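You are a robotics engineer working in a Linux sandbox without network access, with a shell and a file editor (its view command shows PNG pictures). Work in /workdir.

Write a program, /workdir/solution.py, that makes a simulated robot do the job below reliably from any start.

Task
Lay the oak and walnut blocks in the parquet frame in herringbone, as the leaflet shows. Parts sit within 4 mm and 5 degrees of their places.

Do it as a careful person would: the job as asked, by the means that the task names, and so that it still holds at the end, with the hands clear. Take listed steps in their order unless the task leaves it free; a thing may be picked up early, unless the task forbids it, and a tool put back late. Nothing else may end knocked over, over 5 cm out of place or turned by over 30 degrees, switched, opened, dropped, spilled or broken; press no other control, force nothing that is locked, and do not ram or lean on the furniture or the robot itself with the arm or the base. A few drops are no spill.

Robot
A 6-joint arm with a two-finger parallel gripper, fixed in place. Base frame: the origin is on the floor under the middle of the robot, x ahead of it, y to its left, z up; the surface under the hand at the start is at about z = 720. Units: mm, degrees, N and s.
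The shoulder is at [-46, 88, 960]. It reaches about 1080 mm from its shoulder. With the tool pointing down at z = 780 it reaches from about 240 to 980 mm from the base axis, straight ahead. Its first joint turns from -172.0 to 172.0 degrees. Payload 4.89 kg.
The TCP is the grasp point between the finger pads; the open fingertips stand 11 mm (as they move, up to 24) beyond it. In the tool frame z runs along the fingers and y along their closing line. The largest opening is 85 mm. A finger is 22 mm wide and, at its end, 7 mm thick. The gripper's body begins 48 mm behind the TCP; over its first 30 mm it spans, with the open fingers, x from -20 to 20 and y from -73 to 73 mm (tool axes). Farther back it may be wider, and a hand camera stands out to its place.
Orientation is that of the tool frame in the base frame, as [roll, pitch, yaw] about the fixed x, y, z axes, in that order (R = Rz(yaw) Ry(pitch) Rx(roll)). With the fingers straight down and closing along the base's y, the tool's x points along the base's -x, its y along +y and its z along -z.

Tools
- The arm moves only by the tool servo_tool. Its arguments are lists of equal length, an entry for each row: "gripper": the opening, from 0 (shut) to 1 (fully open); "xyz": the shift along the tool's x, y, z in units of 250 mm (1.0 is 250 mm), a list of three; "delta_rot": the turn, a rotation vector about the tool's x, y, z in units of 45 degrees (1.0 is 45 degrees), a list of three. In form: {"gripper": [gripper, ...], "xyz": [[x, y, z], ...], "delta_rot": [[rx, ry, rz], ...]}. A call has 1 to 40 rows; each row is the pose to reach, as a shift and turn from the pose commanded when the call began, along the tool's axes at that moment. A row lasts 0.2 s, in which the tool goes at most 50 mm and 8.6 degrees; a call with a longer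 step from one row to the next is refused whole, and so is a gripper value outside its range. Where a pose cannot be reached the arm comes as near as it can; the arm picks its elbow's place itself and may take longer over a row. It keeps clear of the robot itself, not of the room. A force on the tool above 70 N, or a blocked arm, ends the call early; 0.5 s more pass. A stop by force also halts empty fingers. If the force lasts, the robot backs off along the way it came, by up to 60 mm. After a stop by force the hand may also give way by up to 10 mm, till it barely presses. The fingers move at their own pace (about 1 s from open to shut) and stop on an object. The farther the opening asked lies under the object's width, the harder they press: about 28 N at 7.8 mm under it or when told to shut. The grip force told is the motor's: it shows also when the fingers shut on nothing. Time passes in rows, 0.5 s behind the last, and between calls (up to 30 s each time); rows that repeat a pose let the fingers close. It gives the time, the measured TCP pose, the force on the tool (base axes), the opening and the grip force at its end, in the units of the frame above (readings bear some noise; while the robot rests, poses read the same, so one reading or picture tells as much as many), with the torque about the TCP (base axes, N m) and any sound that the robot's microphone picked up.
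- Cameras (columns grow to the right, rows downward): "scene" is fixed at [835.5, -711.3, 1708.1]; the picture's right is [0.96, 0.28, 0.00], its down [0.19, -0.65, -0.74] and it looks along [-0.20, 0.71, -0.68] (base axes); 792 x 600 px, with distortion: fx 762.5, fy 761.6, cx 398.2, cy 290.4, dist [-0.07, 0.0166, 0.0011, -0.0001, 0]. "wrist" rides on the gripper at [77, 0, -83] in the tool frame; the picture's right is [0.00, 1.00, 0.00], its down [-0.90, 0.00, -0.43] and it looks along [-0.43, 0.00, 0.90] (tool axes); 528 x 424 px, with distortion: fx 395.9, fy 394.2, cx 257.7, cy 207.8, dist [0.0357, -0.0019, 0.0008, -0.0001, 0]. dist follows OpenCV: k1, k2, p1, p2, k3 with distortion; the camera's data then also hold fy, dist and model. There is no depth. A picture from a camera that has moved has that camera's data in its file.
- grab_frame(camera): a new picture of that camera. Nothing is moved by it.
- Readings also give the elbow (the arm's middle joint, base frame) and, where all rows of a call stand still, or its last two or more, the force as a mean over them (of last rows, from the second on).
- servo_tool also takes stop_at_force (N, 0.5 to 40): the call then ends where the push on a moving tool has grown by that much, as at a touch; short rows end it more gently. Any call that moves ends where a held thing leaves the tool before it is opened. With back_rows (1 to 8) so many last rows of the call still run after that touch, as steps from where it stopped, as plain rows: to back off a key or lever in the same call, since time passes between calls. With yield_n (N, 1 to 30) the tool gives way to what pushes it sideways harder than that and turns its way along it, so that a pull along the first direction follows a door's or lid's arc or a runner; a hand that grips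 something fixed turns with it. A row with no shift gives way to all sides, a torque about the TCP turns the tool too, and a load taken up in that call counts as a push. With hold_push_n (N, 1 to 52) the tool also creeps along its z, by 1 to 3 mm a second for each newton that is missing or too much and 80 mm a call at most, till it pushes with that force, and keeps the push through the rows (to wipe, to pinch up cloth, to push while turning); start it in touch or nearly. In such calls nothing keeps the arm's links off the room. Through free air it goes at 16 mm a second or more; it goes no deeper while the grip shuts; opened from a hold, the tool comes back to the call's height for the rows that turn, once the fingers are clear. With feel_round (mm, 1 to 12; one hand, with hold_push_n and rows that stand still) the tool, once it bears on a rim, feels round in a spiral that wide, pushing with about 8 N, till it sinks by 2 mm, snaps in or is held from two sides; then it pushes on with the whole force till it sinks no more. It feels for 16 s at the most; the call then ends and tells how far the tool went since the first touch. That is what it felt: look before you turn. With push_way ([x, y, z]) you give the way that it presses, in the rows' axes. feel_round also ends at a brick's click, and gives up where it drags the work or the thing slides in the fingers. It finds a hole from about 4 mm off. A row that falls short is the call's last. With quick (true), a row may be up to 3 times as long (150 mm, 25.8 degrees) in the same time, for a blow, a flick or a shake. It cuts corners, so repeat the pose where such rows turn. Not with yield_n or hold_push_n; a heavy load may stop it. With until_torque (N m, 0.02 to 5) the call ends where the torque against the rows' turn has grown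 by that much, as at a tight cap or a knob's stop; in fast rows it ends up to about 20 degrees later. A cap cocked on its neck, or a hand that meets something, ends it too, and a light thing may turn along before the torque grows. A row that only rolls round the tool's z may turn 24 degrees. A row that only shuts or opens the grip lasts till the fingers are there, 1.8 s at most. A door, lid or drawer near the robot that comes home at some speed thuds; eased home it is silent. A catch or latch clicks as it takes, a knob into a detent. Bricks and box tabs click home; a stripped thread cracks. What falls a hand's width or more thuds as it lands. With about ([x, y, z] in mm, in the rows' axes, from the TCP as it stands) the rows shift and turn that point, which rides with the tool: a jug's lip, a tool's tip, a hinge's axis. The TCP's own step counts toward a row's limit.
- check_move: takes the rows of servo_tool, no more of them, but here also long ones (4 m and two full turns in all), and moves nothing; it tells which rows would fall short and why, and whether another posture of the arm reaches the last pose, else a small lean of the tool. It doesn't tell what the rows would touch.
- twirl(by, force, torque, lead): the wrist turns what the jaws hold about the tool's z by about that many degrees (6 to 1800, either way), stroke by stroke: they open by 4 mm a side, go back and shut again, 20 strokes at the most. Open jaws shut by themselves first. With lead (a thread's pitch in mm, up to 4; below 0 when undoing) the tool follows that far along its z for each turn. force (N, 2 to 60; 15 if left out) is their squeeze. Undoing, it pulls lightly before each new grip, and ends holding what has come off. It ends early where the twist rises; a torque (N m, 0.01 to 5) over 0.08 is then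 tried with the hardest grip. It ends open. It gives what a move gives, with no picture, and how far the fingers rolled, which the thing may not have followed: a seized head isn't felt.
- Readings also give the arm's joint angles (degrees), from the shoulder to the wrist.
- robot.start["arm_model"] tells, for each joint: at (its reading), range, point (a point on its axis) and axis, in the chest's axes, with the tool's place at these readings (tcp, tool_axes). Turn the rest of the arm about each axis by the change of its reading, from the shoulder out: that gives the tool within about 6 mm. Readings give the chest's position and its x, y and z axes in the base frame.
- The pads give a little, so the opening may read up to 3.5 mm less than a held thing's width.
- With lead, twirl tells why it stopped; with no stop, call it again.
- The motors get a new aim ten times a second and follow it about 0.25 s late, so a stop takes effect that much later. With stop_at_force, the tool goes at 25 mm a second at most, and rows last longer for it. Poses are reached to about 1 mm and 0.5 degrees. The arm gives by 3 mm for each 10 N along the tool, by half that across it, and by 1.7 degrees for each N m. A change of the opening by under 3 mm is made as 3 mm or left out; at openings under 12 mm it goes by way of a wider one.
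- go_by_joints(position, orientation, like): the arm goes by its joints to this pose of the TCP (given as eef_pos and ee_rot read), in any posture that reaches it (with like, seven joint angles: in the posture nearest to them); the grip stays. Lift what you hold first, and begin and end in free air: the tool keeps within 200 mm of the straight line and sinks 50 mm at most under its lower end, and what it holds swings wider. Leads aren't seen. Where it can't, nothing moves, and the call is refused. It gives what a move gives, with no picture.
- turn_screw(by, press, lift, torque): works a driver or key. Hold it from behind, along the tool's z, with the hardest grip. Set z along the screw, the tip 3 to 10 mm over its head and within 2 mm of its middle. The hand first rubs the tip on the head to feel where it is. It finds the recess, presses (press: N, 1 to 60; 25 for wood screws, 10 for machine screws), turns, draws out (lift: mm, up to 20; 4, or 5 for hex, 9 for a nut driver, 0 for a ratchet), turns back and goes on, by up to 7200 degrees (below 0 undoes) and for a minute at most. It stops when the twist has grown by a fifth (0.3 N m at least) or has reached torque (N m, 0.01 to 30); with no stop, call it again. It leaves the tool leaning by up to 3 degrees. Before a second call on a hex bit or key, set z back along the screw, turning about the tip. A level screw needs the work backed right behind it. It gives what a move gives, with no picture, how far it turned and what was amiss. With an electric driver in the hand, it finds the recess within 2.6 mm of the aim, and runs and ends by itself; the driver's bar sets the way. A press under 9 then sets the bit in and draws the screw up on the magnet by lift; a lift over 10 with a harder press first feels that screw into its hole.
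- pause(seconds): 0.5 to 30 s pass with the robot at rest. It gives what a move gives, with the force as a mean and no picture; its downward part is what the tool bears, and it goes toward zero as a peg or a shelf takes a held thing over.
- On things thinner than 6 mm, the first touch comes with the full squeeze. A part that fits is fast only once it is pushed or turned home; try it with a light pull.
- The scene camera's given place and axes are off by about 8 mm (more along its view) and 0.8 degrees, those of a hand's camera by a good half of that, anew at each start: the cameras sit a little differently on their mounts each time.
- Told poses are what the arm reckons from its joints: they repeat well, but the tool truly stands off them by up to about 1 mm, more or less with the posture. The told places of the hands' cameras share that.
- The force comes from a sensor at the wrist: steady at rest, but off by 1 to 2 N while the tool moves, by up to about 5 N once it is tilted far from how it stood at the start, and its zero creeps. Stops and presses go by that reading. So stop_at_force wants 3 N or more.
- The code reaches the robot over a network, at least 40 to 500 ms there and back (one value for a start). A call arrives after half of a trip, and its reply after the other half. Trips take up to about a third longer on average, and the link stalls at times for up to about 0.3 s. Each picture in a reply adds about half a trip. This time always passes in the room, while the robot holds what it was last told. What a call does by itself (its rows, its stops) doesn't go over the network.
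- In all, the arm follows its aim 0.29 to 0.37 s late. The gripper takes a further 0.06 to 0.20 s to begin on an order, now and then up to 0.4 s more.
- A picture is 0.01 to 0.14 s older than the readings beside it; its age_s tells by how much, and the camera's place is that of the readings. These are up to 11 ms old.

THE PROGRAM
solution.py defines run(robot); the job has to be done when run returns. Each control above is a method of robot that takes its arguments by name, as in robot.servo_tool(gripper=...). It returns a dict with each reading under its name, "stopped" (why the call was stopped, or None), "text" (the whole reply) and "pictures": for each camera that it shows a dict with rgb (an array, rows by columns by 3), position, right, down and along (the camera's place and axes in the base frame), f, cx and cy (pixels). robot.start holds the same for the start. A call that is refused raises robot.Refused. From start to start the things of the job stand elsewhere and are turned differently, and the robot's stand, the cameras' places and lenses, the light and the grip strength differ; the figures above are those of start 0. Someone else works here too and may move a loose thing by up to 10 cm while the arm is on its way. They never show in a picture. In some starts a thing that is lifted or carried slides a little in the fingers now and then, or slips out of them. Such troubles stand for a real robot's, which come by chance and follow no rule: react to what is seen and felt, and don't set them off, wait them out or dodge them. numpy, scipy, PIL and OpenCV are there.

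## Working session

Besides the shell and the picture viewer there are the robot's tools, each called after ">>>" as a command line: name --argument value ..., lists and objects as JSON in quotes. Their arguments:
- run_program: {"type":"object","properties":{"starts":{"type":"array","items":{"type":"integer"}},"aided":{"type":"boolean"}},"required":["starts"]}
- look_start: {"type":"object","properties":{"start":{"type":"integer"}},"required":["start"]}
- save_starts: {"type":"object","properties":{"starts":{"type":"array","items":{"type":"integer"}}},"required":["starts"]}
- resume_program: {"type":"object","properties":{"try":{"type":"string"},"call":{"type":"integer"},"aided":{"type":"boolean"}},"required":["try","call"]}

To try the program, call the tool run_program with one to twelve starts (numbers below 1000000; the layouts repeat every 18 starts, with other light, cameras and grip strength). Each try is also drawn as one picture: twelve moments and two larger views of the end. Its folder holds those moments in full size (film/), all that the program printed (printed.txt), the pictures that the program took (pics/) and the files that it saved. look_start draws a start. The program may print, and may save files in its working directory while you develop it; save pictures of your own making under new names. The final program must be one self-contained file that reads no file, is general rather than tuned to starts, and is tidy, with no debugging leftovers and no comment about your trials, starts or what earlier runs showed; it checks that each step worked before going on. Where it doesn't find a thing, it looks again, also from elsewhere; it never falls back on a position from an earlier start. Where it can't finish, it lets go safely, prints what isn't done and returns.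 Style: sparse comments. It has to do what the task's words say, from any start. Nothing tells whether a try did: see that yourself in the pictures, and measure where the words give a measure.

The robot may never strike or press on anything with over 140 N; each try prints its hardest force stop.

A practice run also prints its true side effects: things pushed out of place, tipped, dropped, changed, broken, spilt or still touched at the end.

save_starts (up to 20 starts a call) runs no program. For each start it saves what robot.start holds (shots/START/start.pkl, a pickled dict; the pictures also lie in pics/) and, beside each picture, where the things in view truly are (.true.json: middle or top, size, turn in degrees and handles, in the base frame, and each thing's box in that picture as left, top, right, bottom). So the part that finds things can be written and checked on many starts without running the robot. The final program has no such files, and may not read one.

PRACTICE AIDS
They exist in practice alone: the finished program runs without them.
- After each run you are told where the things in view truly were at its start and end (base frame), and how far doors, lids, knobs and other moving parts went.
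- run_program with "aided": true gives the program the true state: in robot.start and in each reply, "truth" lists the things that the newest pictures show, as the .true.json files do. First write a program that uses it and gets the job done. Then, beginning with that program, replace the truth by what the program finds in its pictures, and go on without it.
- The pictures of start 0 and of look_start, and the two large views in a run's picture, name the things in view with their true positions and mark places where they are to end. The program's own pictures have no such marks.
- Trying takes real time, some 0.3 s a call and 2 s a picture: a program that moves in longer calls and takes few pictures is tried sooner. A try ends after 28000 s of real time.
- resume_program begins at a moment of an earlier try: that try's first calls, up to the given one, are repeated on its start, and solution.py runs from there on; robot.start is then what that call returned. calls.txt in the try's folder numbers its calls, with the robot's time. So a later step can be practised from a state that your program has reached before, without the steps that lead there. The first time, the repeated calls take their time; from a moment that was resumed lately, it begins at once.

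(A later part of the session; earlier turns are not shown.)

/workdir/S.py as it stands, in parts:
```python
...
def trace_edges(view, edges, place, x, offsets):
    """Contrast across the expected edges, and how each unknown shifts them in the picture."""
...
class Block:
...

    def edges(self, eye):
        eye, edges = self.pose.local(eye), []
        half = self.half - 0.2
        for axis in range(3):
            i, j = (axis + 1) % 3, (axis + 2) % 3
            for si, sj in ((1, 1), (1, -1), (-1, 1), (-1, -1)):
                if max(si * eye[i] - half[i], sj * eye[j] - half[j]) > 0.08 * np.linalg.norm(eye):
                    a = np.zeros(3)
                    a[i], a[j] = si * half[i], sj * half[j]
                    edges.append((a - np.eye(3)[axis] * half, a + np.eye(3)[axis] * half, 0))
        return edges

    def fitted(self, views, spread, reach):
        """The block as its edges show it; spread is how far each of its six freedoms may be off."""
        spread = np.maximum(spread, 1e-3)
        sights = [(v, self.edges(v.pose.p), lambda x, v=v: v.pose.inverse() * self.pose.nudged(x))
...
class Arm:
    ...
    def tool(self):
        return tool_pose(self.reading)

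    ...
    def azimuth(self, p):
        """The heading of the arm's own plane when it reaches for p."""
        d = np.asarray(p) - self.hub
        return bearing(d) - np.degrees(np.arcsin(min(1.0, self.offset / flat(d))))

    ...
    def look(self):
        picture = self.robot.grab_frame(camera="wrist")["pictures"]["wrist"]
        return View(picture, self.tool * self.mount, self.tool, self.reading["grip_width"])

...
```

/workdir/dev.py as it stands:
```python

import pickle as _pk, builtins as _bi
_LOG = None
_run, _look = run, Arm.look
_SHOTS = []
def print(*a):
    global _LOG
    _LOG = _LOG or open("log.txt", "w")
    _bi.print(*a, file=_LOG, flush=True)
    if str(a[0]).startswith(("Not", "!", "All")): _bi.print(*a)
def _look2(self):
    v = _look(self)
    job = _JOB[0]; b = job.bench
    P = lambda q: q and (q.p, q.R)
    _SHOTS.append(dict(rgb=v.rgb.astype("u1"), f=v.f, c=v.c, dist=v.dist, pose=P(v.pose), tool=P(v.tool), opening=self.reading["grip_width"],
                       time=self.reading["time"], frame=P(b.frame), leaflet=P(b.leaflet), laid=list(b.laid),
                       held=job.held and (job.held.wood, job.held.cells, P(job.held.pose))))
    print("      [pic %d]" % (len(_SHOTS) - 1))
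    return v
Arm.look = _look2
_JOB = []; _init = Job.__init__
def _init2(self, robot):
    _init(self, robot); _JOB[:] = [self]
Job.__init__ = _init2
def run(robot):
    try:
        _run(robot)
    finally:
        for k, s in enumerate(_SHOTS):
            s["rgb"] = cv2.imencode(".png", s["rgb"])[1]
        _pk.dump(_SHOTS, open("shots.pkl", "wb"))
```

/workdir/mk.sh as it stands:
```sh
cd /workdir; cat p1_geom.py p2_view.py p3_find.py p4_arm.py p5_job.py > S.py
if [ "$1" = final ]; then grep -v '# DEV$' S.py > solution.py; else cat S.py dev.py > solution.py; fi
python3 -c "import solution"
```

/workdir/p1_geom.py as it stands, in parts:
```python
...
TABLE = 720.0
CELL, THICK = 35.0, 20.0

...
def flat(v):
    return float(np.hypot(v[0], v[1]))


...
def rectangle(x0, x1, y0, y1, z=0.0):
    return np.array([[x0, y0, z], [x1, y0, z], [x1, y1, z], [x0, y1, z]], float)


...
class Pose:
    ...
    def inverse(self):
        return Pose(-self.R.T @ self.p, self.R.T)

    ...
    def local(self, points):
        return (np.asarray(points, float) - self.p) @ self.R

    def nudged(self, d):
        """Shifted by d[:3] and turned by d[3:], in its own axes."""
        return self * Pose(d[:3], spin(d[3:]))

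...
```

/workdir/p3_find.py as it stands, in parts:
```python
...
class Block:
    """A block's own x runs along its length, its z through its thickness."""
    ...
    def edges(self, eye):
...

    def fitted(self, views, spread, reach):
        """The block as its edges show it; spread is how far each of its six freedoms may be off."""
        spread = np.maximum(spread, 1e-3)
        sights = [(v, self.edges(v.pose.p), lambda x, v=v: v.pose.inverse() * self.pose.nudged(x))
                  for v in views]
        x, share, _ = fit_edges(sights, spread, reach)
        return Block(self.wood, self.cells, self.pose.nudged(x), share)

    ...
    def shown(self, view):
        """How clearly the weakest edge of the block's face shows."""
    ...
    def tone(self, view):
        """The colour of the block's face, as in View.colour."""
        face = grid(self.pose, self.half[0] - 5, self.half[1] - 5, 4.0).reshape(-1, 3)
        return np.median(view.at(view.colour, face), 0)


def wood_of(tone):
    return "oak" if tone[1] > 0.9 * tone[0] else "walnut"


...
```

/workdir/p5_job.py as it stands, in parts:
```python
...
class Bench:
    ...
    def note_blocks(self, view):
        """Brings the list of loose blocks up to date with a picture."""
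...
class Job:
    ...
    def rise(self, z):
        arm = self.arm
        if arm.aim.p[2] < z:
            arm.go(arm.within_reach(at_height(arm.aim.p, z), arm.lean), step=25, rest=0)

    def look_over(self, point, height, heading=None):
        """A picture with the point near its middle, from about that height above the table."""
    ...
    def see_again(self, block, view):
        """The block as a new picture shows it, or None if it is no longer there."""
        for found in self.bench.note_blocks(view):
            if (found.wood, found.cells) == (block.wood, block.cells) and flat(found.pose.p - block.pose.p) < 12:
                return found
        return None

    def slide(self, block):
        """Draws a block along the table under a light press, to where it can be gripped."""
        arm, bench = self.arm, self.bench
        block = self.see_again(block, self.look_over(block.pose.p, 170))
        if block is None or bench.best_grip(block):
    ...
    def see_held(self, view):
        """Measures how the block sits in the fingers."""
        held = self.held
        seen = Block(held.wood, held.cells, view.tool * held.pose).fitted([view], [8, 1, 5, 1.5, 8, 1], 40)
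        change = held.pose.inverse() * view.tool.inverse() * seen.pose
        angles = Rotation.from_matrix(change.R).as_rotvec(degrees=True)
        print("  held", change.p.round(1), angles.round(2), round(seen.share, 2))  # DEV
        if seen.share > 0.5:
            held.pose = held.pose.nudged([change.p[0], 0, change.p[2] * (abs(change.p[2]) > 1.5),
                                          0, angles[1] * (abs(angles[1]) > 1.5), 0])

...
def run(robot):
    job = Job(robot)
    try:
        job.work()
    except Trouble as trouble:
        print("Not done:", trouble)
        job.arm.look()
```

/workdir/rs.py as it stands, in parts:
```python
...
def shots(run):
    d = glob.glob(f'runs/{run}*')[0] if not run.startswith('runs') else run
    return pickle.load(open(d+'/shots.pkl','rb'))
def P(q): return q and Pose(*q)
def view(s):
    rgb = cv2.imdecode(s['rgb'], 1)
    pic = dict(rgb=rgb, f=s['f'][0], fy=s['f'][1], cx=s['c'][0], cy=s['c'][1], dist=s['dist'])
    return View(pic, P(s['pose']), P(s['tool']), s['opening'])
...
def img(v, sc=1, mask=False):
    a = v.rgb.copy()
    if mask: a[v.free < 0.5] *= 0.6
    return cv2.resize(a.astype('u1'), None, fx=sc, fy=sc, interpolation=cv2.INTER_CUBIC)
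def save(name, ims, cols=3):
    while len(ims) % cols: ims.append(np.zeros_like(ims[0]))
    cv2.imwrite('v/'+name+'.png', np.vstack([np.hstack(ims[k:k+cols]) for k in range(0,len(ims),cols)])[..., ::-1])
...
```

View /workdir/v/a.png

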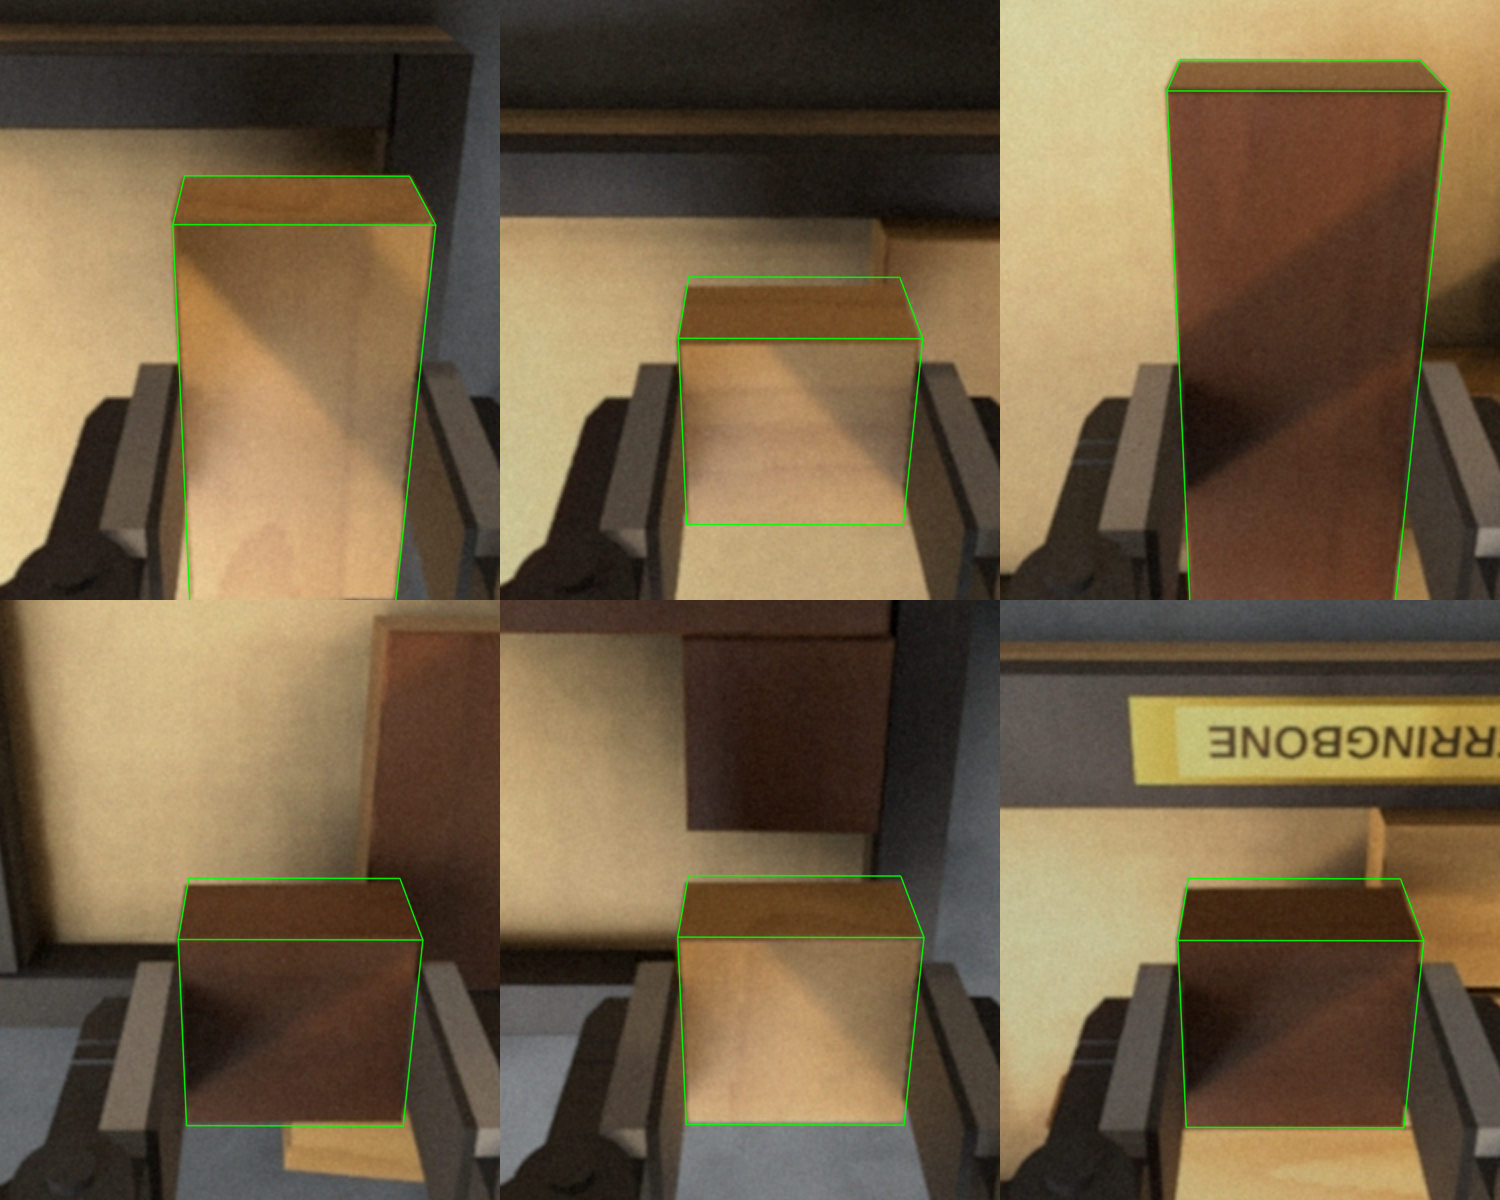

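```bash
cd /workdir && python3 - <<'EOF'
import re
s=open('p5_job.py').read()
s=s.replace('''        for found in self.bench.note_blocks(view):
            if (found.wood, found.cells) == (block.wood, block.cells) and flat(found.pose.p - block.pose.p) < 12:
                return found
        return None
''','''        for found in self.bench.note_blocks(view):
            if (found.wood, found.cells) == (block.wood, block.cells) and flat(found.pose.p - block.pose.p) < 12:
                return found
        seen = block.fitted([view], [4, 4, 0, 0, 0, 4], 14)
        if seen.share > 0.6 and seen.shown(view) > 0.05 and wood_of(seen.tone(view)) == block.wood:
            self.bench.loose = [b for b in self.bench.loose if b is not block] + [seen]
            return seen
        return None
''')
s=s.replace('''        job.arm.look()
''','''        print("!at", job.arm.tool.p.round(), job.arm.reading["time"], job.arm.reading["text"][:300])
        job.arm.look()
        job.held = None
        p = job.arm.tool.p
        job.rise(900)
        for h in (0, 90, -90):
            job.look_over(p, 170, job.arm.azimuth(p) + h)
''')
s=s.replace("fitted([view], [8, 1, 5, 1.5, 8, 1], 40)","fitted([view], [8, 1, 5, 1.5, 8, 1], 40, True)")
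open('p5_job.py','w').write(s)
s=open('p3_find.py').read()
s=s.replace('''    def fitted(self, views, spread, reach):''','''    def face_edges(self):
        x, y, z = self.half - 0.4
        face = rectangle(-x, x, -y, y, z)
        return [(face[k - 1], face[k], 0) for k in range(4)]

    def fitted(self, views, spread, reach, face=False):''')
s=s.replace("sights = [(v, self.edges(v.pose.p), lambda","sights = [(v, self.face_edges() if face else self.edges(v.pose.p), lambda")
open('p3_find.py','w').write(s)
EOF
bash mk.sh; python3 - <<'EOF'
from rs import *
S = shots('007')
for i,s in enumerate(S):
    if s['held']:
        v=view(s); w,c,p=s['held']
        b=Block(w,c,v.tool*P(p))
        f=b.fitted([v],[8,1,5,1.5,8,1],40,True)
        ch=b.pose.inverse()*f.pose
        print(i,w,c,ch.p.round(1),Rotation.from_matrix(ch.R).as_rotvec(degrees=True).round(1),round(f.share,2))
EOF
```

```text
28 oak 2 [-6.  -0.5  2.5] [-0.6 -4.7 -0.5] 0.83
31 oak 1 [ 0.6  0.  -0.1] [-0.1  1.2  0.2] 0.63
34 walnut 3 [-0.7 -0.2  0.4] [0.2 0.4 0. ] 0.98
37 walnut 3 [-0.7 -0.2 -0. ] [-0.   0.2  0.3] 1.0
43 walnut 3 [-0.8 -0.3  0.4] [0.1 0.4 0.2] 0.96
46 walnut 2 [-5.4 -0.7  1.8] [-0.8 -5.4 -0.6] 1.0
49 walnut 1 [-0.5 -0.   0. ] [-0.4 -0.6  0.2] 0.85
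52 oak 1 [ 0.3  0.  -0.2] [-0.   1.1  0.1] 1.0
55 oak 2 [-0.4 -0.1  0.5] [0.4 0.8 0.5] 0.88
58 oak 3 [-0.2 -0.1  0.6] [0.2 0.9 0.4] 0.93
61 oak 3 [-0.1 -0.2  0.5] [0.2 0.4 0.4] 0.81
64 oak 3 [-3.3 -0.3  1.6] [-0.3 -1.4  0. ] 0.85
67 oak 3 [ 0.  -0.1  0.5] [0.2 0.8 0.4] 0.71
76 walnut 1 [0.2 0.  0.3] [-0.5 -0.7  0.1] 0.95
79 walnut 2 [-5.3 -0.8  2.1] [-1.1 -5.3 -0.5] 0.97
82 walnut 3 [-1.  -0.2  0.1] [0.1 0.6 0.4] 1.0
```

```bash
cd /workdir && python3 - <<'EOF'
from rs import *
S = shots('007')
# joint fit of the block's shape from on-table close-ups and held views
import scipy.optimize as so
data=[]
for i,s in enumerate(S):
    if s['held']:
        v=view(s); w,c,p=s['held']
        b=Block(w,c,v.tool*P(p))
        off=np.arange(-7,7.1,0.5); out=[]
        x,y,z=b.half
        E={'neartop':([-x,-y,z],[-x,y,z]),'nearbot':([-x,-y,-z],[-x,y,-z]),'far':([x,y,z],[x,-y,z]),'L':([-x,y,z],[x,y,z]),'R':([x,-y,z],[-x,-y,z])}
        for k,(a,e) in E.items():
            pl=v.pose.inverse()*b.pose
            con,sh=trace_edges(v,[(np.array(a),np.array(e),0)],lambda q: pl.nudged([*q,0,0,0]),np.zeros(3),off)
            if len(con)<2: out.append(k+' -'); continue
            m=con.mean(0); j=m.argmax(); ax=0 if k[0] in 'nf' else 1
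            out.append('%s %.1f(%.2f)'%(k,off[j]/sh.mean(0)[ax],m[j]))
        print(i,w,c,*out)
ims=[]
for i in (33,36,30,48):
    v=view(S[i]); ims.append(img(v,3)[250:850,500:1150])
save('a',ims,2)
EOF
```

```text
28 oak 2 neartop -0.0(0.10) nearbot 0.3(0.30) far -1.9(0.15) L -0.6(0.45) R -0.0(0.25)
31 oak 1 neartop 1.2(0.23) nearbot 2.0(0.19) far -0.6(0.03) L - R -
34 walnut 3 neartop -0.1(0.22) nearbot 0.4(0.31) far -1.5(0.32) L -0.6(0.32) R 0.1(0.40)
37 walnut 3 neartop -0.2(0.20) nearbot 0.4(0.15) far -1.8(0.27) L -0.6(0.22) R 0.1(0.27)
43 walnut 3 neartop -0.2(0.16) nearbot 0.6(0.19) far -1.5(0.26) L -0.7(0.29) R -0.0(0.18)
46 walnut 2 neartop 0.3(0.08) nearbot 0.7(0.21) far -1.6(0.38) L -0.4(0.26) R 0.1(0.30)
49 walnut 1 neartop -0.7(0.07) nearbot 1.5(0.28) far -1.0(0.32) L - R -
52 oak 1 neartop 0.7(0.22) nearbot 1.5(0.27) far -0.8(0.31) L - R -
55 oak 2 neartop 0.4(0.13) nearbot 1.0(0.27) far -0.9(0.29) L -0.6(0.34) R -0.0(0.35)
58 oak 3 neartop 0.5(0.22) nearbot 0.4(0.32) far -1.3(0.29) L -0.6(0.32) R -0.0(0.29)
61 oak 3 neartop 0.5(0.23) nearbot 0.4(0.33) far -0.8(0.27) L -0.9(0.19) R -0.0(0.37)
64 oak 3 neartop 0.9(0.21) nearbot 1.0(0.38) far -0.8(0.82) L -0.6(0.19) R 0.1(0.24)
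67 oak 3 neartop 0.7(0.22) nearbot 0.7(0.44) far -1.0(0.06) L -0.7(0.18) R 0.1(0.28)
76 walnut 1 neartop 0.2(0.09) nearbot 1.8(0.30) far -0.2(0.38) L - R -
79 walnut 2 neartop -0.3(0.12) nearbot 1.0(0.48) far -1.4(0.37) L -0.4(0.30) R -0.0(0.39)
82 walnut 3 neartop -0.4(0.18) nearbot -0.3(0.31) far -2.6(0.28) L -0.6(0.28) R -0.0(0.26)
```

View /workdir/v/a.png

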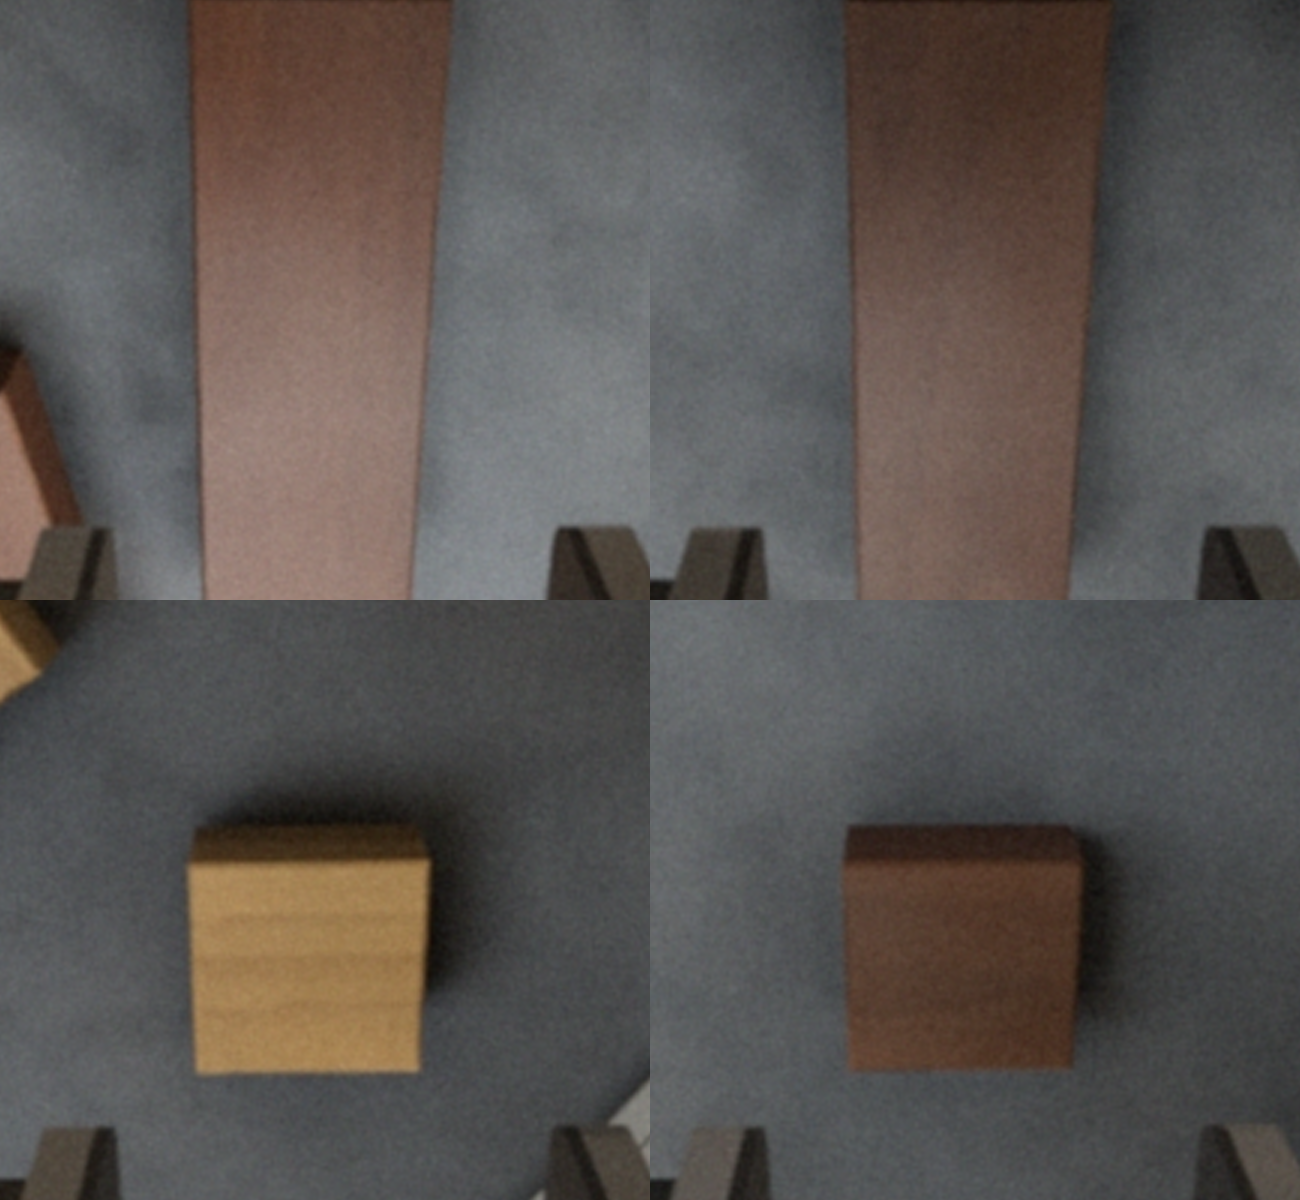

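```bash
cd /workdir && python3 - <<'EOF'
s=open('p3_find.py').read()
a=s.index('    def edges(self, eye):'); b=s.index('    def fitted(self')
s=s[:a]+'''    def edges(self, eye):
        """The bevelled edges as they show from there."""
        eye, edges = self.pose.local(eye), []
        for axis in range(3):
            pair = [(axis + 1) % 3, (axis + 2) % 3]
            for side in np.array([(1, 1), (1, -1), (-1, 1), (-1, -1)]):
                facing = side * eye[pair] - self.half[pair]
                if facing.max() > 0.08 * np.linalg.norm(eye):
                    inset = np.full(2, 0.5) if facing.min() > 0 else np.eye(2)[np.abs(facing).argmin() ^ 1]
                    a, along = np.zeros(3), np.eye(3)[axis] * (self.half - BEVEL)
                    a[pair] = side * (self.half[pair] - SHRINK - BEVEL * inset)
                    edges.append((a - along, a + along, 0))
        return edges

'''+s[b:]
s=s.replace("def fitted(self, views, spread, reach, face=False):","def fitted(self, views, spread, reach):").replace("self.face_edges() if face else self.edges","self.edges")
open('p3_find.py','w').write(s)
s=open('p1_geom.py').read()
s=s.replace("CELL, THICK = 35.0, 20.0","CELL, THICK, BEVEL = 35.0, 20.0, 1.2\nSHRINK = 0.1")
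open('p1_geom.py','w').write(s)
s=open('p5_job.py').read()
s=s.replace("40, True)","40)")
open('p5_job.py','w').write(s)
EOF
bash mk.sh; python3 - <<'EOF'
from rs import *
import S as M
S = shots('007')
V=[(view(s),s['held']) for s in S if s['held']]
for bev,shr in ((1.0,0.1),(1.0,0.25),(1.5,0.1),(1.5,0),(2,0)):
  M.BEVEL,M.SHRINK=bev,shr
  R={1:[],2:[],3:[]}
  for v,(w,c,p) in V:
        b=Block(w,c,v.tool*P(p))
        f=b.fitted([v],[8,1,5,1.5,8,1],40)
        ch=b.pose.inverse()*f.pose
        R[c].append([ch.p[0],ch.p[2],Rotation.from_matrix(ch.R).as_rotvec(degrees=True)[1],f.share])
  print(bev,shr,*[f"{np.mean(R[c],0).round(2)} {np.std(R[c],0).round(1)[:3]}" for c in R])
EOF
```

```text
1.0 0.1 [ 1.25 -0.48 -1.6   0.84] [0.7 1.6 1.1] [ 0.51 -0.91 -0.76  0.83] [0.4 0.7 0.9] [ 0.09 -0.34 -0.21  0.82] [0.3 0.3 0.3]
1.0 0.25 [ 0.57  0.39 -1.37  0.84] [0.5 1.1 1.1] [ 0.01 -0.1  -0.58  0.83] [0.4 0.7 0.9] [-0.29  0.45  0.09  0.85] [0.4 0.3 0.2]
1.5 0.1 [ 0.38  0.7  -1.46  0.85] [0.3 0.8 1.1] [ 0.13 -0.21 -0.95  0.84] [0.4 0.6 0.9] [-0.13  0.15 -0.31  0.84] [0.3 0.3 0.2]
1.5 0 [ 0.89  0.01 -1.6   0.83] [0.4 1.  1.1] [ 0.48 -0.77 -1.09  0.84] [0.4 0.6 0.9] [ 0.11 -0.43 -0.59  0.84] [0.3 0.4 0.3]
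2 0 [ 0.08  1.16 -1.6   0.88] [0.2 0.5 1.1] [ 0.06 -0.03 -1.23  0.84] [0.4 0.6 0.8] [-0.03  0.07 -0.59  0.86] [0.3 0.3 0.2]
```

```bash
cd /workdir && sed -i 's/35.0, 20.0, 1.2/35.0, 20.0, 1.5/' p1_geom.py && sed -i 's/(abs(angles\[1\]) > 1.5)/(abs(angles[1]) > 4.5 - held.cells)/' p5_job.py && bash mk.sh
```

```text
(no output)
```

>>> run_program --starts '[1,2,3,4,5,6,7,8]'

```text
start 1: the program ran to its end; ended at 149 s after 91 calls; force stops 0; side effects: none; picture: runs/008_start1/film.png
truly, at the start (base frame, mm): short oak block middle [259.0, 692.0, 730.0], turned -63.0 degrees; square oak block middle [399.0, 635.0, 730.0], turned 45.0 degrees; long walnut block middle [702.0, 258.0, 730.0], turned 46.0 degrees; long walnut block middle [805.0, 216.0, 730.0], turned 143.0 degrees; long walnut block middle [850.0, 358.0, 730.0], turned -50.0 degrees; short walnut block middle [928.0, 272.0, 730.0], turned -74.0 degrees; square walnut block middle [912.0, 438.0, 730.0], turned 86.0 degrees; square oak block middle [403.0, 718.0, 730.0], turned 32.0 degrees; short oak block middle [318.0, 550.0, 730.0], turned 166.0 degrees; long oak block middle [433.0, 526.0, 730.0], turned 55.0 degrees; long oak block middle [621.0, 679.0, 730.0], turned -23.0 degrees; long oak block middle [503.0, 844.0, 730.0], turned -155.0 degrees; long oak block middle [486.0, 670.0, 730.0], turned 84.0 degrees; square walnut block middle [597.0, 226.0, 730.0], turned 40.0 degrees; short walnut block middle [887.0, 148.0, 730.0], turned -40.0 degrees; long walnut block middle [836.0, 65.0, 730.0], turned 160.0 degrees
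truly, at the end (base frame, mm): short oak block middle [259.0, 692.0, 730.0], turned -63.0 degrees; square oak block middle [610.0, 522.0, 750.0], turned -46.0 degrees; long walnut block middle [645.0, 393.0, 750.0], turned 46.0 degrees; long walnut block middle [805.0, 216.0, 730.0], turned 143.0 degrees; long walnut block middle [850.0, 358.0, 730.0], turned -50.0 degrees; short walnut block middle [928.0, 272.0, 730.0], turned -74.0 degrees; square walnut block middle [912.0, 438.0, 730.0], turned 86.0 degrees; square oak block middle [403.0, 718.0, 730.0], turned 32.0 degrees; short oak block middle [648.0, 535.0, 750.0], turned 135.0 degrees; long oak block middle [433.0, 526.0, 730.0], turned 55.0 degrees; long oak block middle [621.0, 679.0, 730.0], turned -23.0 degrees; long oak block middle [503.0, 844.0, 730.0], turned -155.0 degrees; long oak block middle [486.0, 670.0, 730.0], turned 84.0 degrees; square walnut block middle [597.0, 226.0, 730.0], turned 40.0 degrees; short walnut block middle [887.0, 148.0, 730.0], turned -40.0 degrees; long walnut block middle [836.0, 65.0, 730.0], turned 160.0 degrees
Not done: the block slipped out
!at [618. 452. 811.] 135.5 time: 135.5
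eef_pos: [618.3, 451.8, 810.9]
ee_rot: [-179.6, -0.1, -134.8]
ft_force: [0.4, -0.7, -0.8]
torque: [0.11, 0.06, 0.01]
grip_width: 0.0
grasp_force: 16.6
joint angles: [28.4, 41.9, 0.0, 82.8, 124.7, 90.4, -16.8]
elbow: [306.0, 141.0, 1275.9]
joints allow a turn about the tool's z of: [190.0

start 2: the program ran to its end; ended at 880 s after 406 calls; force stops 0; side effects: none; picture: runs/008_start2/film.png
truly, at the start (base frame, mm): short oak block middle [212.0, 647.0, 730.0], turned -42.0 degrees; square oak block middle [629.0, 814.0, 730.0], turned 12.0 degrees; long walnut block middle [709.0, 209.0, 730.0], turned -34.0 degrees; long walnut block middle [859.0, 167.0, 730.0], turned -79.0 degrees; long walnut block middle [726.0, 95.0, 730.0], turned -47.0 degrees; short walnut block middle [819.0, 35.0, 730.0], turned 100.0 degrees; square walnut block middle [612.0, 207.0, 730.0], turned -25.0 degrees; square oak block middle [653.0, 637.0, 730.0], turned -50.0 degrees; short oak block middle [345.0, 529.0, 730.0], turned -141.0 degrees; long oak block middle [431.0, 443.0, 730.0], turned 49.0 degrees; long oak block middle [499.0, 579.0, 730.0], turned -40.0 degrees; long oak block middle [338.0, 751.0, 730.0], turned -158.0 degrees; long oak block middle [546.0, 665.0, 730.0], turned -29.0 degrees; square walnut block middle [850.0, 463.0, 730.0], turned -153.0 degrees; short walnut block middle [953.0, 223.0, 730.0], turned 146.0 degrees; long walnut block middle [897.0, 332.0, 730.0], turned -101.0 degrees
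truly, at the end (base frame, mm): short oak block middle [721.0, 414.0, 750.0], turned 135.0 degrees; square oak block middle [759.0, 425.0, 750.0], turned -45.0 degrees; long walnut block middle [610.0, 475.0, 750.0], turned 45.0 degrees; long walnut block middle [659.0, 327.0, 750.0], turned 45.0 degrees; long walnut block middle [561.0, 476.0, 750.0], turned 45.0 degrees; short walnut block middle [622.0, 340.0, 750.0], turned -135.0 degrees; square walnut block middle [733.0, 451.0, 750.0], turned -45.0 degrees; square oak block middle [610.0, 525.0, 750.0], turned -135.0 degrees; short oak block middle [647.0, 537.0, 750.0], turned 135.0 degrees; long oak block middle [635.0, 401.0, 750.0], turned -45.0 degrees; long oak block middle [684.0, 401.0, 750.0], turned -45.0 degrees; long oak block middle [536.0, 401.0, 750.0], turned 135.0 degrees; long oak block middle [585.0, 401.0, 750.0], turned -45.0 degrees; square walnut block middle [585.0, 351.0, 750.0], turned -135.0 degrees; short walnut block middle [696.0, 463.0, 750.0], turned -135.0 degrees; long walnut block middle [659.0, 475.0, 750.0], turned -135.0 degrees

start 3: the program ran to its end; ended at 651 s after 357 calls; force stops 0; side effects: none; picture: runs/008_start3/film.png
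truly, at the start (base frame, mm): short oak block middle [244.0, 563.0, 730.0], turned 34.0 degrees; square oak block middle [215.0, 686.0, 730.0], turned -39.0 degrees; long walnut block middle [594.0, 155.0, 730.0], turned -56.0 degrees; long walnut block middle [921.0, 245.0, 730.0], turned 156.0 degrees; long walnut block middle [686.0, 228.0, 730.0], turned -40.0 degrees; short walnut block middle [669.0, 23.0, 730.0], turned 62.0 degrees; square walnut block middle [834.0, 391.0, 730.0], turned -85.0 degrees; square oak block middle [293.0, 669.0, 730.0], turned -145.0 degrees; short oak block middle [185.0, 609.0, 730.0], turned -141.0 degrees; long oak block middle [276.0, 420.0, 730.0], turned -38.0 degrees; long oak block middle [361.0, 503.0, 730.0], turned -74.0 degrees; long oak block middle [411.0, 685.0, 730.0], turned -67.0 degrees; long oak block middle [396.0, 578.0, 730.0], turned -47.0 degrees; square walnut block middle [782.0, 46.0, 730.0], turned 87.0 degrees; short walnut block middle [835.0, 157.0, 730.0], turned 41.0 degrees; long walnut block middle [766.0, 297.0, 730.0], turned -152.0 degrees
truly, at the end (base frame, mm): short oak block middle [505.0, 465.0, 750.0], turned -45.0 degrees; square oak block middle [616.0, 355.0, 750.0], turned -135.0 degrees; long walnut block middle [468.0, 404.0, 750.0], turned 45.0 degrees; long walnut block middle [519.0, 255.0, 750.0], turned -135.0 degrees; long walnut block middle [517.0, 404.0, 750.0], turned 45.0 degrees; short walnut block middle [554.0, 392.0, 750.0], turned 45.0 degrees; square walnut block middle [591.0, 380.0, 750.0], turned -44.0 degrees; square oak block middle [468.0, 453.0, 750.0], turned 135.0 degrees; short oak block middle [579.0, 343.0, 750.0], turned 136.0 degrees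; long oak block middle [493.0, 330.0, 750.0], turned -44.0 degrees; long oak block middle [543.0, 330.0, 750.0], turned 136.0 degrees; long oak block middle [394.0, 329.0, 750.0], turned 135.0 degrees; long oak block middle [444.0, 329.0, 750.0], turned 135.0 degrees; square walnut block middle [444.0, 280.0, 750.0], turned 135.0 degrees; short walnut block middle [481.0, 268.0, 750.0], turned 45.0 degrees; long walnut block middle [419.0, 404.0, 750.0], turned -135.0 degrees

start 4: the program ran to its end; ended at 587 s after 346 calls; force stops 0; side effects: none; picture: runs/008_start4/film.png
truly, at the start (base frame, mm): short oak block middle [258.0, 545.0, 730.0], turned 80.0 degrees; square oak block middle [444.0, 571.0, 730.0], turned -31.0 degrees; long walnut block middle [576.0, 100.0, 730.0], turned -51.0 degrees; long walnut block middle [610.0, 167.0, 730.0], turned -45.0 degrees; long walnut block middle [736.0, 327.0, 730.0], turned 47.0 degrees; short walnut block middle [731.0, 163.0, 730.0], turned -103.0 degrees; square walnut block middle [824.0, 132.0, 730.0], turned -170.0 degrees; square oak block middle [331.0, 488.0, 730.0], turned -136.0 degrees; short oak block middle [227.0, 721.0, 730.0], turned 22.0 degrees; long oak block middle [283.0, 414.0, 730.0], turned -14.0 degrees; long oak block middle [87.0, 585.0, 730.0], turned -32.0 degrees; long oak block middle [390.0, 522.0, 730.0], turned -38.0 degrees; long oak block middle [311.0, 623.0, 730.0], turned 147.0 degrees; square walnut block middle [612.0, 8.0, 730.0], turned 32.0 degrees; short walnut block middle [714.0, -8.0, 730.0], turned 68.0 degrees; long walnut block middle [806.0, 287.0, 730.0], turned 31.0 degrees
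truly, at the end (base frame, mm): short oak block middle [506.0, 465.0, 750.0], turned -45.0 degrees; square oak block middle [618.0, 353.0, 750.0], turned -135.0 degrees; long walnut block middle [419.0, 403.0, 750.0], turned 45.0 degrees; long walnut block middle [469.0, 403.0, 750.0], turned 45.0 degrees; long walnut block middle [518.0, 403.0, 750.0], turned 45.0 degrees; short walnut block middle [555.0, 391.0, 750.0], turned -135.0 degrees; square walnut block middle [444.0, 279.0, 750.0], turned -134.0 degrees; square oak block middle [469.0, 452.0, 750.0], turned 135.0 degrees; short oak block middle [580.0, 342.0, 750.0], turned -45.0 degrees; long oak block middle [493.0, 329.0, 750.0], turned -45.0 degrees; long oak block middle [394.0, 328.0, 750.0], turned 135.0 degrees; long oak block middle [544.0, 329.0, 750.0], turned -45.0 degrees; long oak block middle [444.0, 329.0, 750.0], turned 135.0 degrees; square walnut block middle [592.0, 379.0, 750.0], turned 135.0 degrees; short walnut block middle [482.0, 267.0, 750.0], turned 46.0 degrees; long walnut block middle [519.0, 255.0, 750.0], turned 46.0 degrees

start 5: the program ran to its end; ended at 595 s after 346 calls; force stops 0; side effects: none; picture: runs/008_start5/film.png
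truly, at the start (base frame, mm): short oak block middle [342.0, 329.0, 730.0], turned 149.0 degrees; square oak block middle [211.0, 491.0, 730.0], turned -102.0 degrees; long walnut block middle [750.0, 38.0, 730.0], turned 12.0 degrees; long walnut block middle [923.0, 187.0, 730.0], turned -149.0 degrees; long walnut block middle [624.0, 69.0, 730.0], turned 73.0 degrees; short walnut block middle [674.0, -59.0, 730.0], turned 112.0 degrees; square walnut block middle [811.0, 109.0, 730.0], turned 52.0 degrees; square oak block middle [316.0, 639.0, 730.0], turned -161.0 degrees; short oak block middle [279.0, 557.0, 730.0], turned 81.0 degrees; long oak block middle [502.0, 510.0, 730.0], turned -34.0 degrees; long oak block middle [253.0, 421.0, 730.0], turned -144.0 degrees; long oak block middle [383.0, 456.0, 730.0], turned -53.0 degrees; long oak block middle [444.0, 684.0, 730.0], turned -18.0 degrees; square walnut block middle [873.0, 11.0, 730.0], turned 130.0 degrees; short walnut block middle [826.0, -61.0, 730.0], turned 59.0 degrees; long walnut block middle [810.0, 214.0, 730.0], turned -47.0 degrees
truly, at the end (base frame, mm): short oak block middle [576.0, 395.0, 750.0], turned 135.0 degrees; square oak block middle [539.0, 383.0, 750.0], turned 135.0 degrees; long walnut block middle [490.0, 333.0, 750.0], turned 45.0 degrees; long walnut block middle [589.0, 186.0, 750.0], turned -135.0 degrees; long walnut block middle [539.0, 334.0, 750.0], turned 45.0 degrees; short walnut block middle [625.0, 322.0, 750.0], turned -135.0 degrees; square walnut block middle [662.0, 310.0, 750.0], turned 135.0 degrees; square oak block middle [687.0, 285.0, 750.0], turned 135.0 degrees; short oak block middle [650.0, 273.0, 750.0], turned -44.0 degrees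; long oak block middle [614.0, 260.0, 750.0], turned -44.0 degrees; long oak block middle [515.0, 259.0, 750.0], turned 135.0 degrees; long oak block middle [564.0, 260.0, 750.0], turned 135.0 degrees; long oak block middle [466.0, 259.0, 750.0], turned -45.0 degrees; square walnut block middle [515.0, 210.0, 750.0], turned -135.0 degrees; short walnut block middle [552.0, 198.0, 750.0], turned 45.0 degrees; long walnut block middle [588.0, 334.0, 750.0], turned 45.0 degrees

start 6: the program ran to its end; ended at 262 s after 144 calls; force stops 0; side effects: none; picture: runs/008_start6/film.png
truly, at the start (base frame, mm): short oak block middle [266.0, 560.0, 730.0], turned 128.0 degrees; square oak block middle [353.0, 532.0, 730.0], turned 152.0 degrees; long walnut block middle [663.0, 66.0, 730.0], turned 19.0 degrees; long walnut block middle [722.0, 145.0, 730.0], turned -51.0 degrees; long walnut block middle [792.0, 228.0, 730.0], turned 79.0 degrees; short walnut block middle [779.0, -58.0, 730.0], turned 172.0 degrees; square walnut block middle [906.0, 162.0, 730.0], turned 68.0 degrees; square oak block middle [609.0, 572.0, 730.0], turned 33.0 degrees; short oak block middle [596.0, 681.0, 730.0], turned 138.0 degrees; long oak block middle [393.0, 612.0, 730.0], turned -57.0 degrees; long oak block middle [428.0, 444.0, 730.0], turned -39.0 degrees; long oak block middle [519.0, 523.0, 730.0], turned -57.0 degrees; long oak block middle [382.0, 373.0, 730.0], turned -58.0 degrees; square walnut block middle [853.0, 289.0, 730.0], turned -135.0 degrees; short walnut block middle [844.0, 3.0, 730.0], turned -67.0 degrees; long walnut block middle [761.0, 384.0, 730.0], turned 131.0 degrees
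truly, at the end (base frame, mm): short oak block middle [266.0, 560.0, 730.0], turned 128.0 degrees; square oak block middle [353.0, 532.0, 730.0], turned 152.0 degrees; long walnut block middle [663.0, 66.0, 730.0], turned 19.0 degrees; long walnut block middle [624.0, 368.0, 750.0], turned 46.0 degrees; long walnut block middle [525.0, 368.0, 750.0], turned 46.0 degrees; short walnut block middle [779.0, -58.0, 730.0], turned 172.0 degrees; square walnut block middle [906.0, 162.0, 730.0], turned 68.0 degrees; square oak block middle [574.0, 418.0, 750.0], turned -44.0 degrees; short oak block middle [611.0, 431.0, 750.0], turned 135.0 degrees; long oak block middle [393.0, 612.0, 730.0], turned -57.0 degrees; long oak block middle [428.0, 444.0, 730.0], turned -39.0 degrees; long oak block middle [519.0, 523.0, 730.0], turned -57.0 degrees; long oak block middle [382.0, 373.0, 730.0], turned -58.0 degrees; square walnut block middle [853.0, 289.0, 730.0], turned -135.0 degrees; short walnut block middle [694.0, 291.0, 757.0], turned 48.0 degrees; long walnut block middle [574.0, 367.0, 750.0], turned -134.0 degrees
Not done: something lies in the block's place
!at [660. 354. 796.] 246.5 time: 246.5
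eef_pos: [659.9, 354.2, 796.4]
ee_rot: [-180.0, 0.0, -133.7]
ft_force: [0.1, -0.2, -0.2]
torque: [0.02, 0.0, -0.01]
grip_width: 34.8
grasp_force: 34.6
joint angles: [19.5, 40.7, 0.0, 87.8, 128.5, 90.0, -26.8]
elbow: [319.2, 98.8, 1282.1]
joints allow a turn about the tool's z of: [200.0,

start 7: the program ran to its end; ended at 671 s after 408 calls; force stops 0; side effects: none; picture: runs/008_start7/film.png
truly, at the start (base frame, mm): short oak block middle [244.0, 628.0, 730.0], turned 27.0 degrees; square oak block middle [635.0, 596.0, 730.0], turned -87.0 degrees; long walnut block middle [591.0, 166.0, 730.0], turned 140.0 degrees; long walnut block middle [670.0, 266.0, 730.0], turned -46.0 degrees; long walnut block middle [795.0, 433.0, 730.0], turned 113.0 degrees; short walnut block middle [739.0, 101.0, 730.0], turned -167.0 degrees; square walnut block middle [938.0, 395.0, 730.0], turned -160.0 degrees; square oak block middle [169.0, 692.0, 730.0], turned -33.0 degrees; short oak block middle [529.0, 868.0, 730.0], turned 169.0 degrees; long oak block middle [271.0, 772.0, 730.0], turned -167.0 degrees; long oak block middle [345.0, 541.0, 730.0], turned 32.0 degrees; long oak block middle [381.0, 650.0, 730.0], turned -52.0 degrees; long oak block middle [433.0, 698.0, 730.0], turned -38.0 degrees; square walnut block middle [579.0, 265.0, 730.0], turned -26.0 degrees; short walnut block middle [802.0, 218.0, 730.0], turned -7.0 degrees; long walnut block middle [755.0, 348.0, 730.0], turned -23.0 degrees
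truly, at the end (base frame, mm): short oak block middle [540.0, 572.0, 750.0], turned -45.0 degrees; square oak block middle [503.0, 560.0, 750.0], turned -135.0 degrees; long walnut block middle [554.0, 363.0, 750.0], turned -135.0 degrees; long walnut block middle [503.0, 510.0, 750.0], turned 45.0 degrees; long walnut block middle [454.0, 510.0, 750.0], turned -135.0 degrees; short walnut block middle [517.0, 375.0, 750.0], turned -135.0 degrees; square walnut block middle [479.0, 386.0, 750.0], turned -135.0 degrees; square oak block middle [652.0, 462.0, 750.0], turned -135.0 degrees; short oak block middle [615.0, 449.0, 750.0], turned 136.0 degrees; long oak block middle [430.0, 436.0, 750.0], turned 135.0 degrees; long oak block middle [578.0, 437.0, 750.0], turned -44.0 degrees; long oak block middle [528.0, 437.0, 750.0], turned 136.0 degrees; long oak block middle [479.0, 436.0, 750.0], turned 135.0 degrees; square walnut block middle [626.0, 487.0, 750.0], turned 45.0 degrees; short walnut block middle [589.0, 499.0, 750.0], turned 45.0 degrees; long walnut block middle [552.0, 511.0, 750.0], turned 45.0 degrees

start 8: the program ran to its end; ended at 572 s after 295 calls; force stops 0; side effects: none; picture: runs/008_start8/film.png
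truly, at the start (base frame, mm): short oak block middle [518.0, 638.0, 730.0], turned -10.0 degrees; square oak block middle [619.0, 605.0, 730.0], turned 54.0 degrees; long walnut block middle [639.0, 185.0, 730.0], turned 103.0 degrees; long walnut block middle [741.0, 142.0, 730.0], turned -116.0 degrees; long walnut block middle [500.0, 247.0, 730.0], turned -39.0 degrees; short walnut block middle [715.0, 316.0, 730.0], turned 17.0 degrees; square walnut block middle [686.0, 70.0, 730.0], turned -42.0 degrees; square oak block middle [406.0, 566.0, 730.0], turned 140.0 degrees; short oak block middle [303.0, 622.0, 730.0], turned -43.0 degrees; long oak block middle [593.0, 716.0, 730.0], turned 37.0 degrees; long oak block middle [413.0, 852.0, 730.0], turned 29.0 degrees; long oak block middle [271.0, 780.0, 730.0], turned -118.0 degrees; long oak block middle [389.0, 358.0, 730.0], turned 131.0 degrees; square walnut block middle [790.0, 427.0, 730.0], turned 119.0 degrees; short walnut block middle [826.0, 344.0, 730.0], turned -7.0 degrees; long walnut block middle [909.0, 218.0, 730.0], turned 61.0 degrees
truly, at the end (base frame, mm): short oak block middle [577.0, 537.0, 750.0], turned -45.0 degrees; square oak block middle [540.0, 525.0, 750.0], turned -45.0 degrees; long walnut block middle [589.0, 475.0, 750.0], turned -136.0 degrees; long walnut block middle [490.0, 476.0, 750.0], turned -135.0 degrees; long walnut block middle [540.0, 476.0, 750.0], turned 45.0 degrees; short walnut block middle [626.0, 463.0, 750.0], turned 45.0 degrees; square walnut block middle [686.0, 70.0, 730.0], turned -42.0 degrees; square oak block middle [688.0, 425.0, 750.0], turned 44.0 degrees; short oak block middle [650.0, 413.0, 750.0], turned 135.0 degrees;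 long oak block middle [613.0, 401.0, 750.0], turned -45.0 degrees; long oak block middle [564.0, 401.0, 750.0], turned -46.0 degrees; long oak block middle [514.0, 401.0, 750.0], turned 134.0 degrees; long oak block middle [389.0, 358.0, 730.0], turned 131.0 degrees; square walnut block middle [663.0, 450.0, 750.0], turned 134.0 degrees; short walnut block middle [826.0, 344.0, 730.0], turned -7.0 degrees; long walnut block middle [909.0, 218.0, 730.0], turned 61.0 degrees
Not done: no such block is in sight
!at [ 401.  683. 1029.] 556.1 time: 556.1
eef_pos: [400.7, 682.7, 1029.0]
ee_rot: [179.8, -0.1, -136.1]
ft_force: [0.1, 0.5, -0.8]
torque: [-0.08, 0.02, 0.04]
grip_width: 85.2
grasp_force: 0.0
joint angles: [53.3, 37.7, 0.0, 56.0, 93.6, 89.8, 9.3]
elbow: [209.8, 213.0, 1296.0]
joints allow a turn about the tool's z of: [160.0, -
```

```bash
cd /workdir; cat runs/008_start1/log.txt | tail -42 | cut -c1-160; tail -8 runs/008_start1/calls.txt | cut -c1-250; echo; tail -45 runs/008_start6/log.txt | cut -c1-160 | head -28; grep -h 'held' runs/008_start6/log.txt
```

```text
   snug True 3.6 [ 0.3  0.4 -0.3]
   at [0.1 0.4 7.7]
   top 19.7
      [pic 11]
  frame [0.2 0.3] -0.14 0.85
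('oak', 0, 1, 1) 74.0
      [pic 12]
  grip square oak block [399.  633.7 728.7] 0.76 False 0.0 [-0.2  0.1  0.5]
      [pic 13]
  not there square oak block [399. 634. 729.]
      [pic 14]
      [pic 15]
  grip square oak block [343.8 595.8 728.7] 0.76 False 34.8 [ 0.4  0.1 -0.1]
      [pic 16]
  held [-0.3  0.   0.5] [ 0.15 -0.43 -0.03] 0.94
  hover [-0.9  0.5] 0.16 1.0 [0.1  0.23 0.14]
   yaw -0.28
   down False -0.1 [0.1 0.6 0. ]
   snug True 3.4 [ 0.6  0.1 -0.5]
   snug True 3.2 [ 0.4 -0.3 -0.6]
   at [-0.1 -0.1  8.7]
   top 20.0
      [pic 17]
  frame [-0.6  0. ] 0.05 0.85
('walnut', 1, 1, 3) 124.0
      [pic 18]
  grip long walnut block [701.3 256.8 728.7] 0.99 False 34.8 [ 0.2 -0.2  0.4]
Not done: the block slipped out
!at [618. 452. 811.] 135.5 time: 135.5
eef_pos: [618.3, 451.8, 810.9]
ee_rot: [-179.6, -0.1, -134.8]
ft_force: [0.4, -0.7, -0.8]
torque: [0.11, 0.06, 0.01]
grip_width: 0.0
grasp_force: 16.6
joint angles: [28.4, 41.9, 0.0, 82.8, 124.7, 90.4, -16.8]
elbow: [306.0, 141.0, 1275.9]
joints allow a turn about the tool's z of: [190.0
      [pic 19]
      [pic 20]
      [pic 21]
      [pic 22]
84 137.3 s servo_tool
85 138.8 s servo_tool
86 138.8 s grab_frame
87 142.2 s servo_tool
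88 142.3 s grab_frame
89 146.7 s servo_tool
90 148.6 s servo_tool
91 148.6 s grab_frame

  hover [ 1.8 -0.6] 0.34 0.94 [0.13 0.27 0.13]
   yaw -0.08
   down False 0.2 [-0.  -0.3  0.5]
   snug True 1.0 [ 0.3 -0.1 -0.7]
   snug True 2.0 [-0.  -1.  -0.3]
   at [ 2.5 -0.4  7.8]
   top 19.7
      [pic 20]
  frame [-0.2 -0.2] 0.19 0.91
('walnut', 0, 2, 3) 189.6
      [pic 21]
  grip long walnut block [792.3 226.6 729.9] 0.89 False 34.8 [-0.1 -0.2  0.2]
      [pic 22]
  held [-0.1 -1.   0. ] [ 0.11 -0.35  0.69] 0.93
  hover [0.8 0. ] 0.02 1.0 [0.41 1.5  0.27]
   yaw -0.07
   down False 0.1 [ 0.8 -0.4  0.4]
   snug True 0.6 [ 0.8 -0.9 -0.2]
   snug False 5.2 [ 2.9 -1.5 -0.3]
   at [0.7 2.1 7.5]
   top 20.1
      [pic 23]
  frame [-0.3  0.4] -0.0 0.9
('walnut', 3, 0, 2) 226.9
      [pic 24]
  grip short walnut block [843.8   2.8 729.9] 0.96 False 34.8 [ 0.1 -0.3  0.2]
      [pic 25]
  held [-0.2 -0.9 -0.2] [ 0.14 -0.43  0.96] 0.77
  held [-0.1 -0.9  0.1] [-0.06 -0.49  0.68] 0.87
  held [-0.1 -0.6  0.6] [-0.4  -0.74  0.76] 0.92
  held [-0.1 -1.1  1.4] [-0.19 -2.32  0.61] 0.84
  held [-0.  -0.9  0.5] [ 0.1  -2.21  1.39] 0.9
  held [-0.1 -1.   0. ] [ 0.11 -0.35  0.69] 0.93
  held [-0.2 -0.9 -0.2] [ 0.14 -0.43  0.96] 0.77
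```

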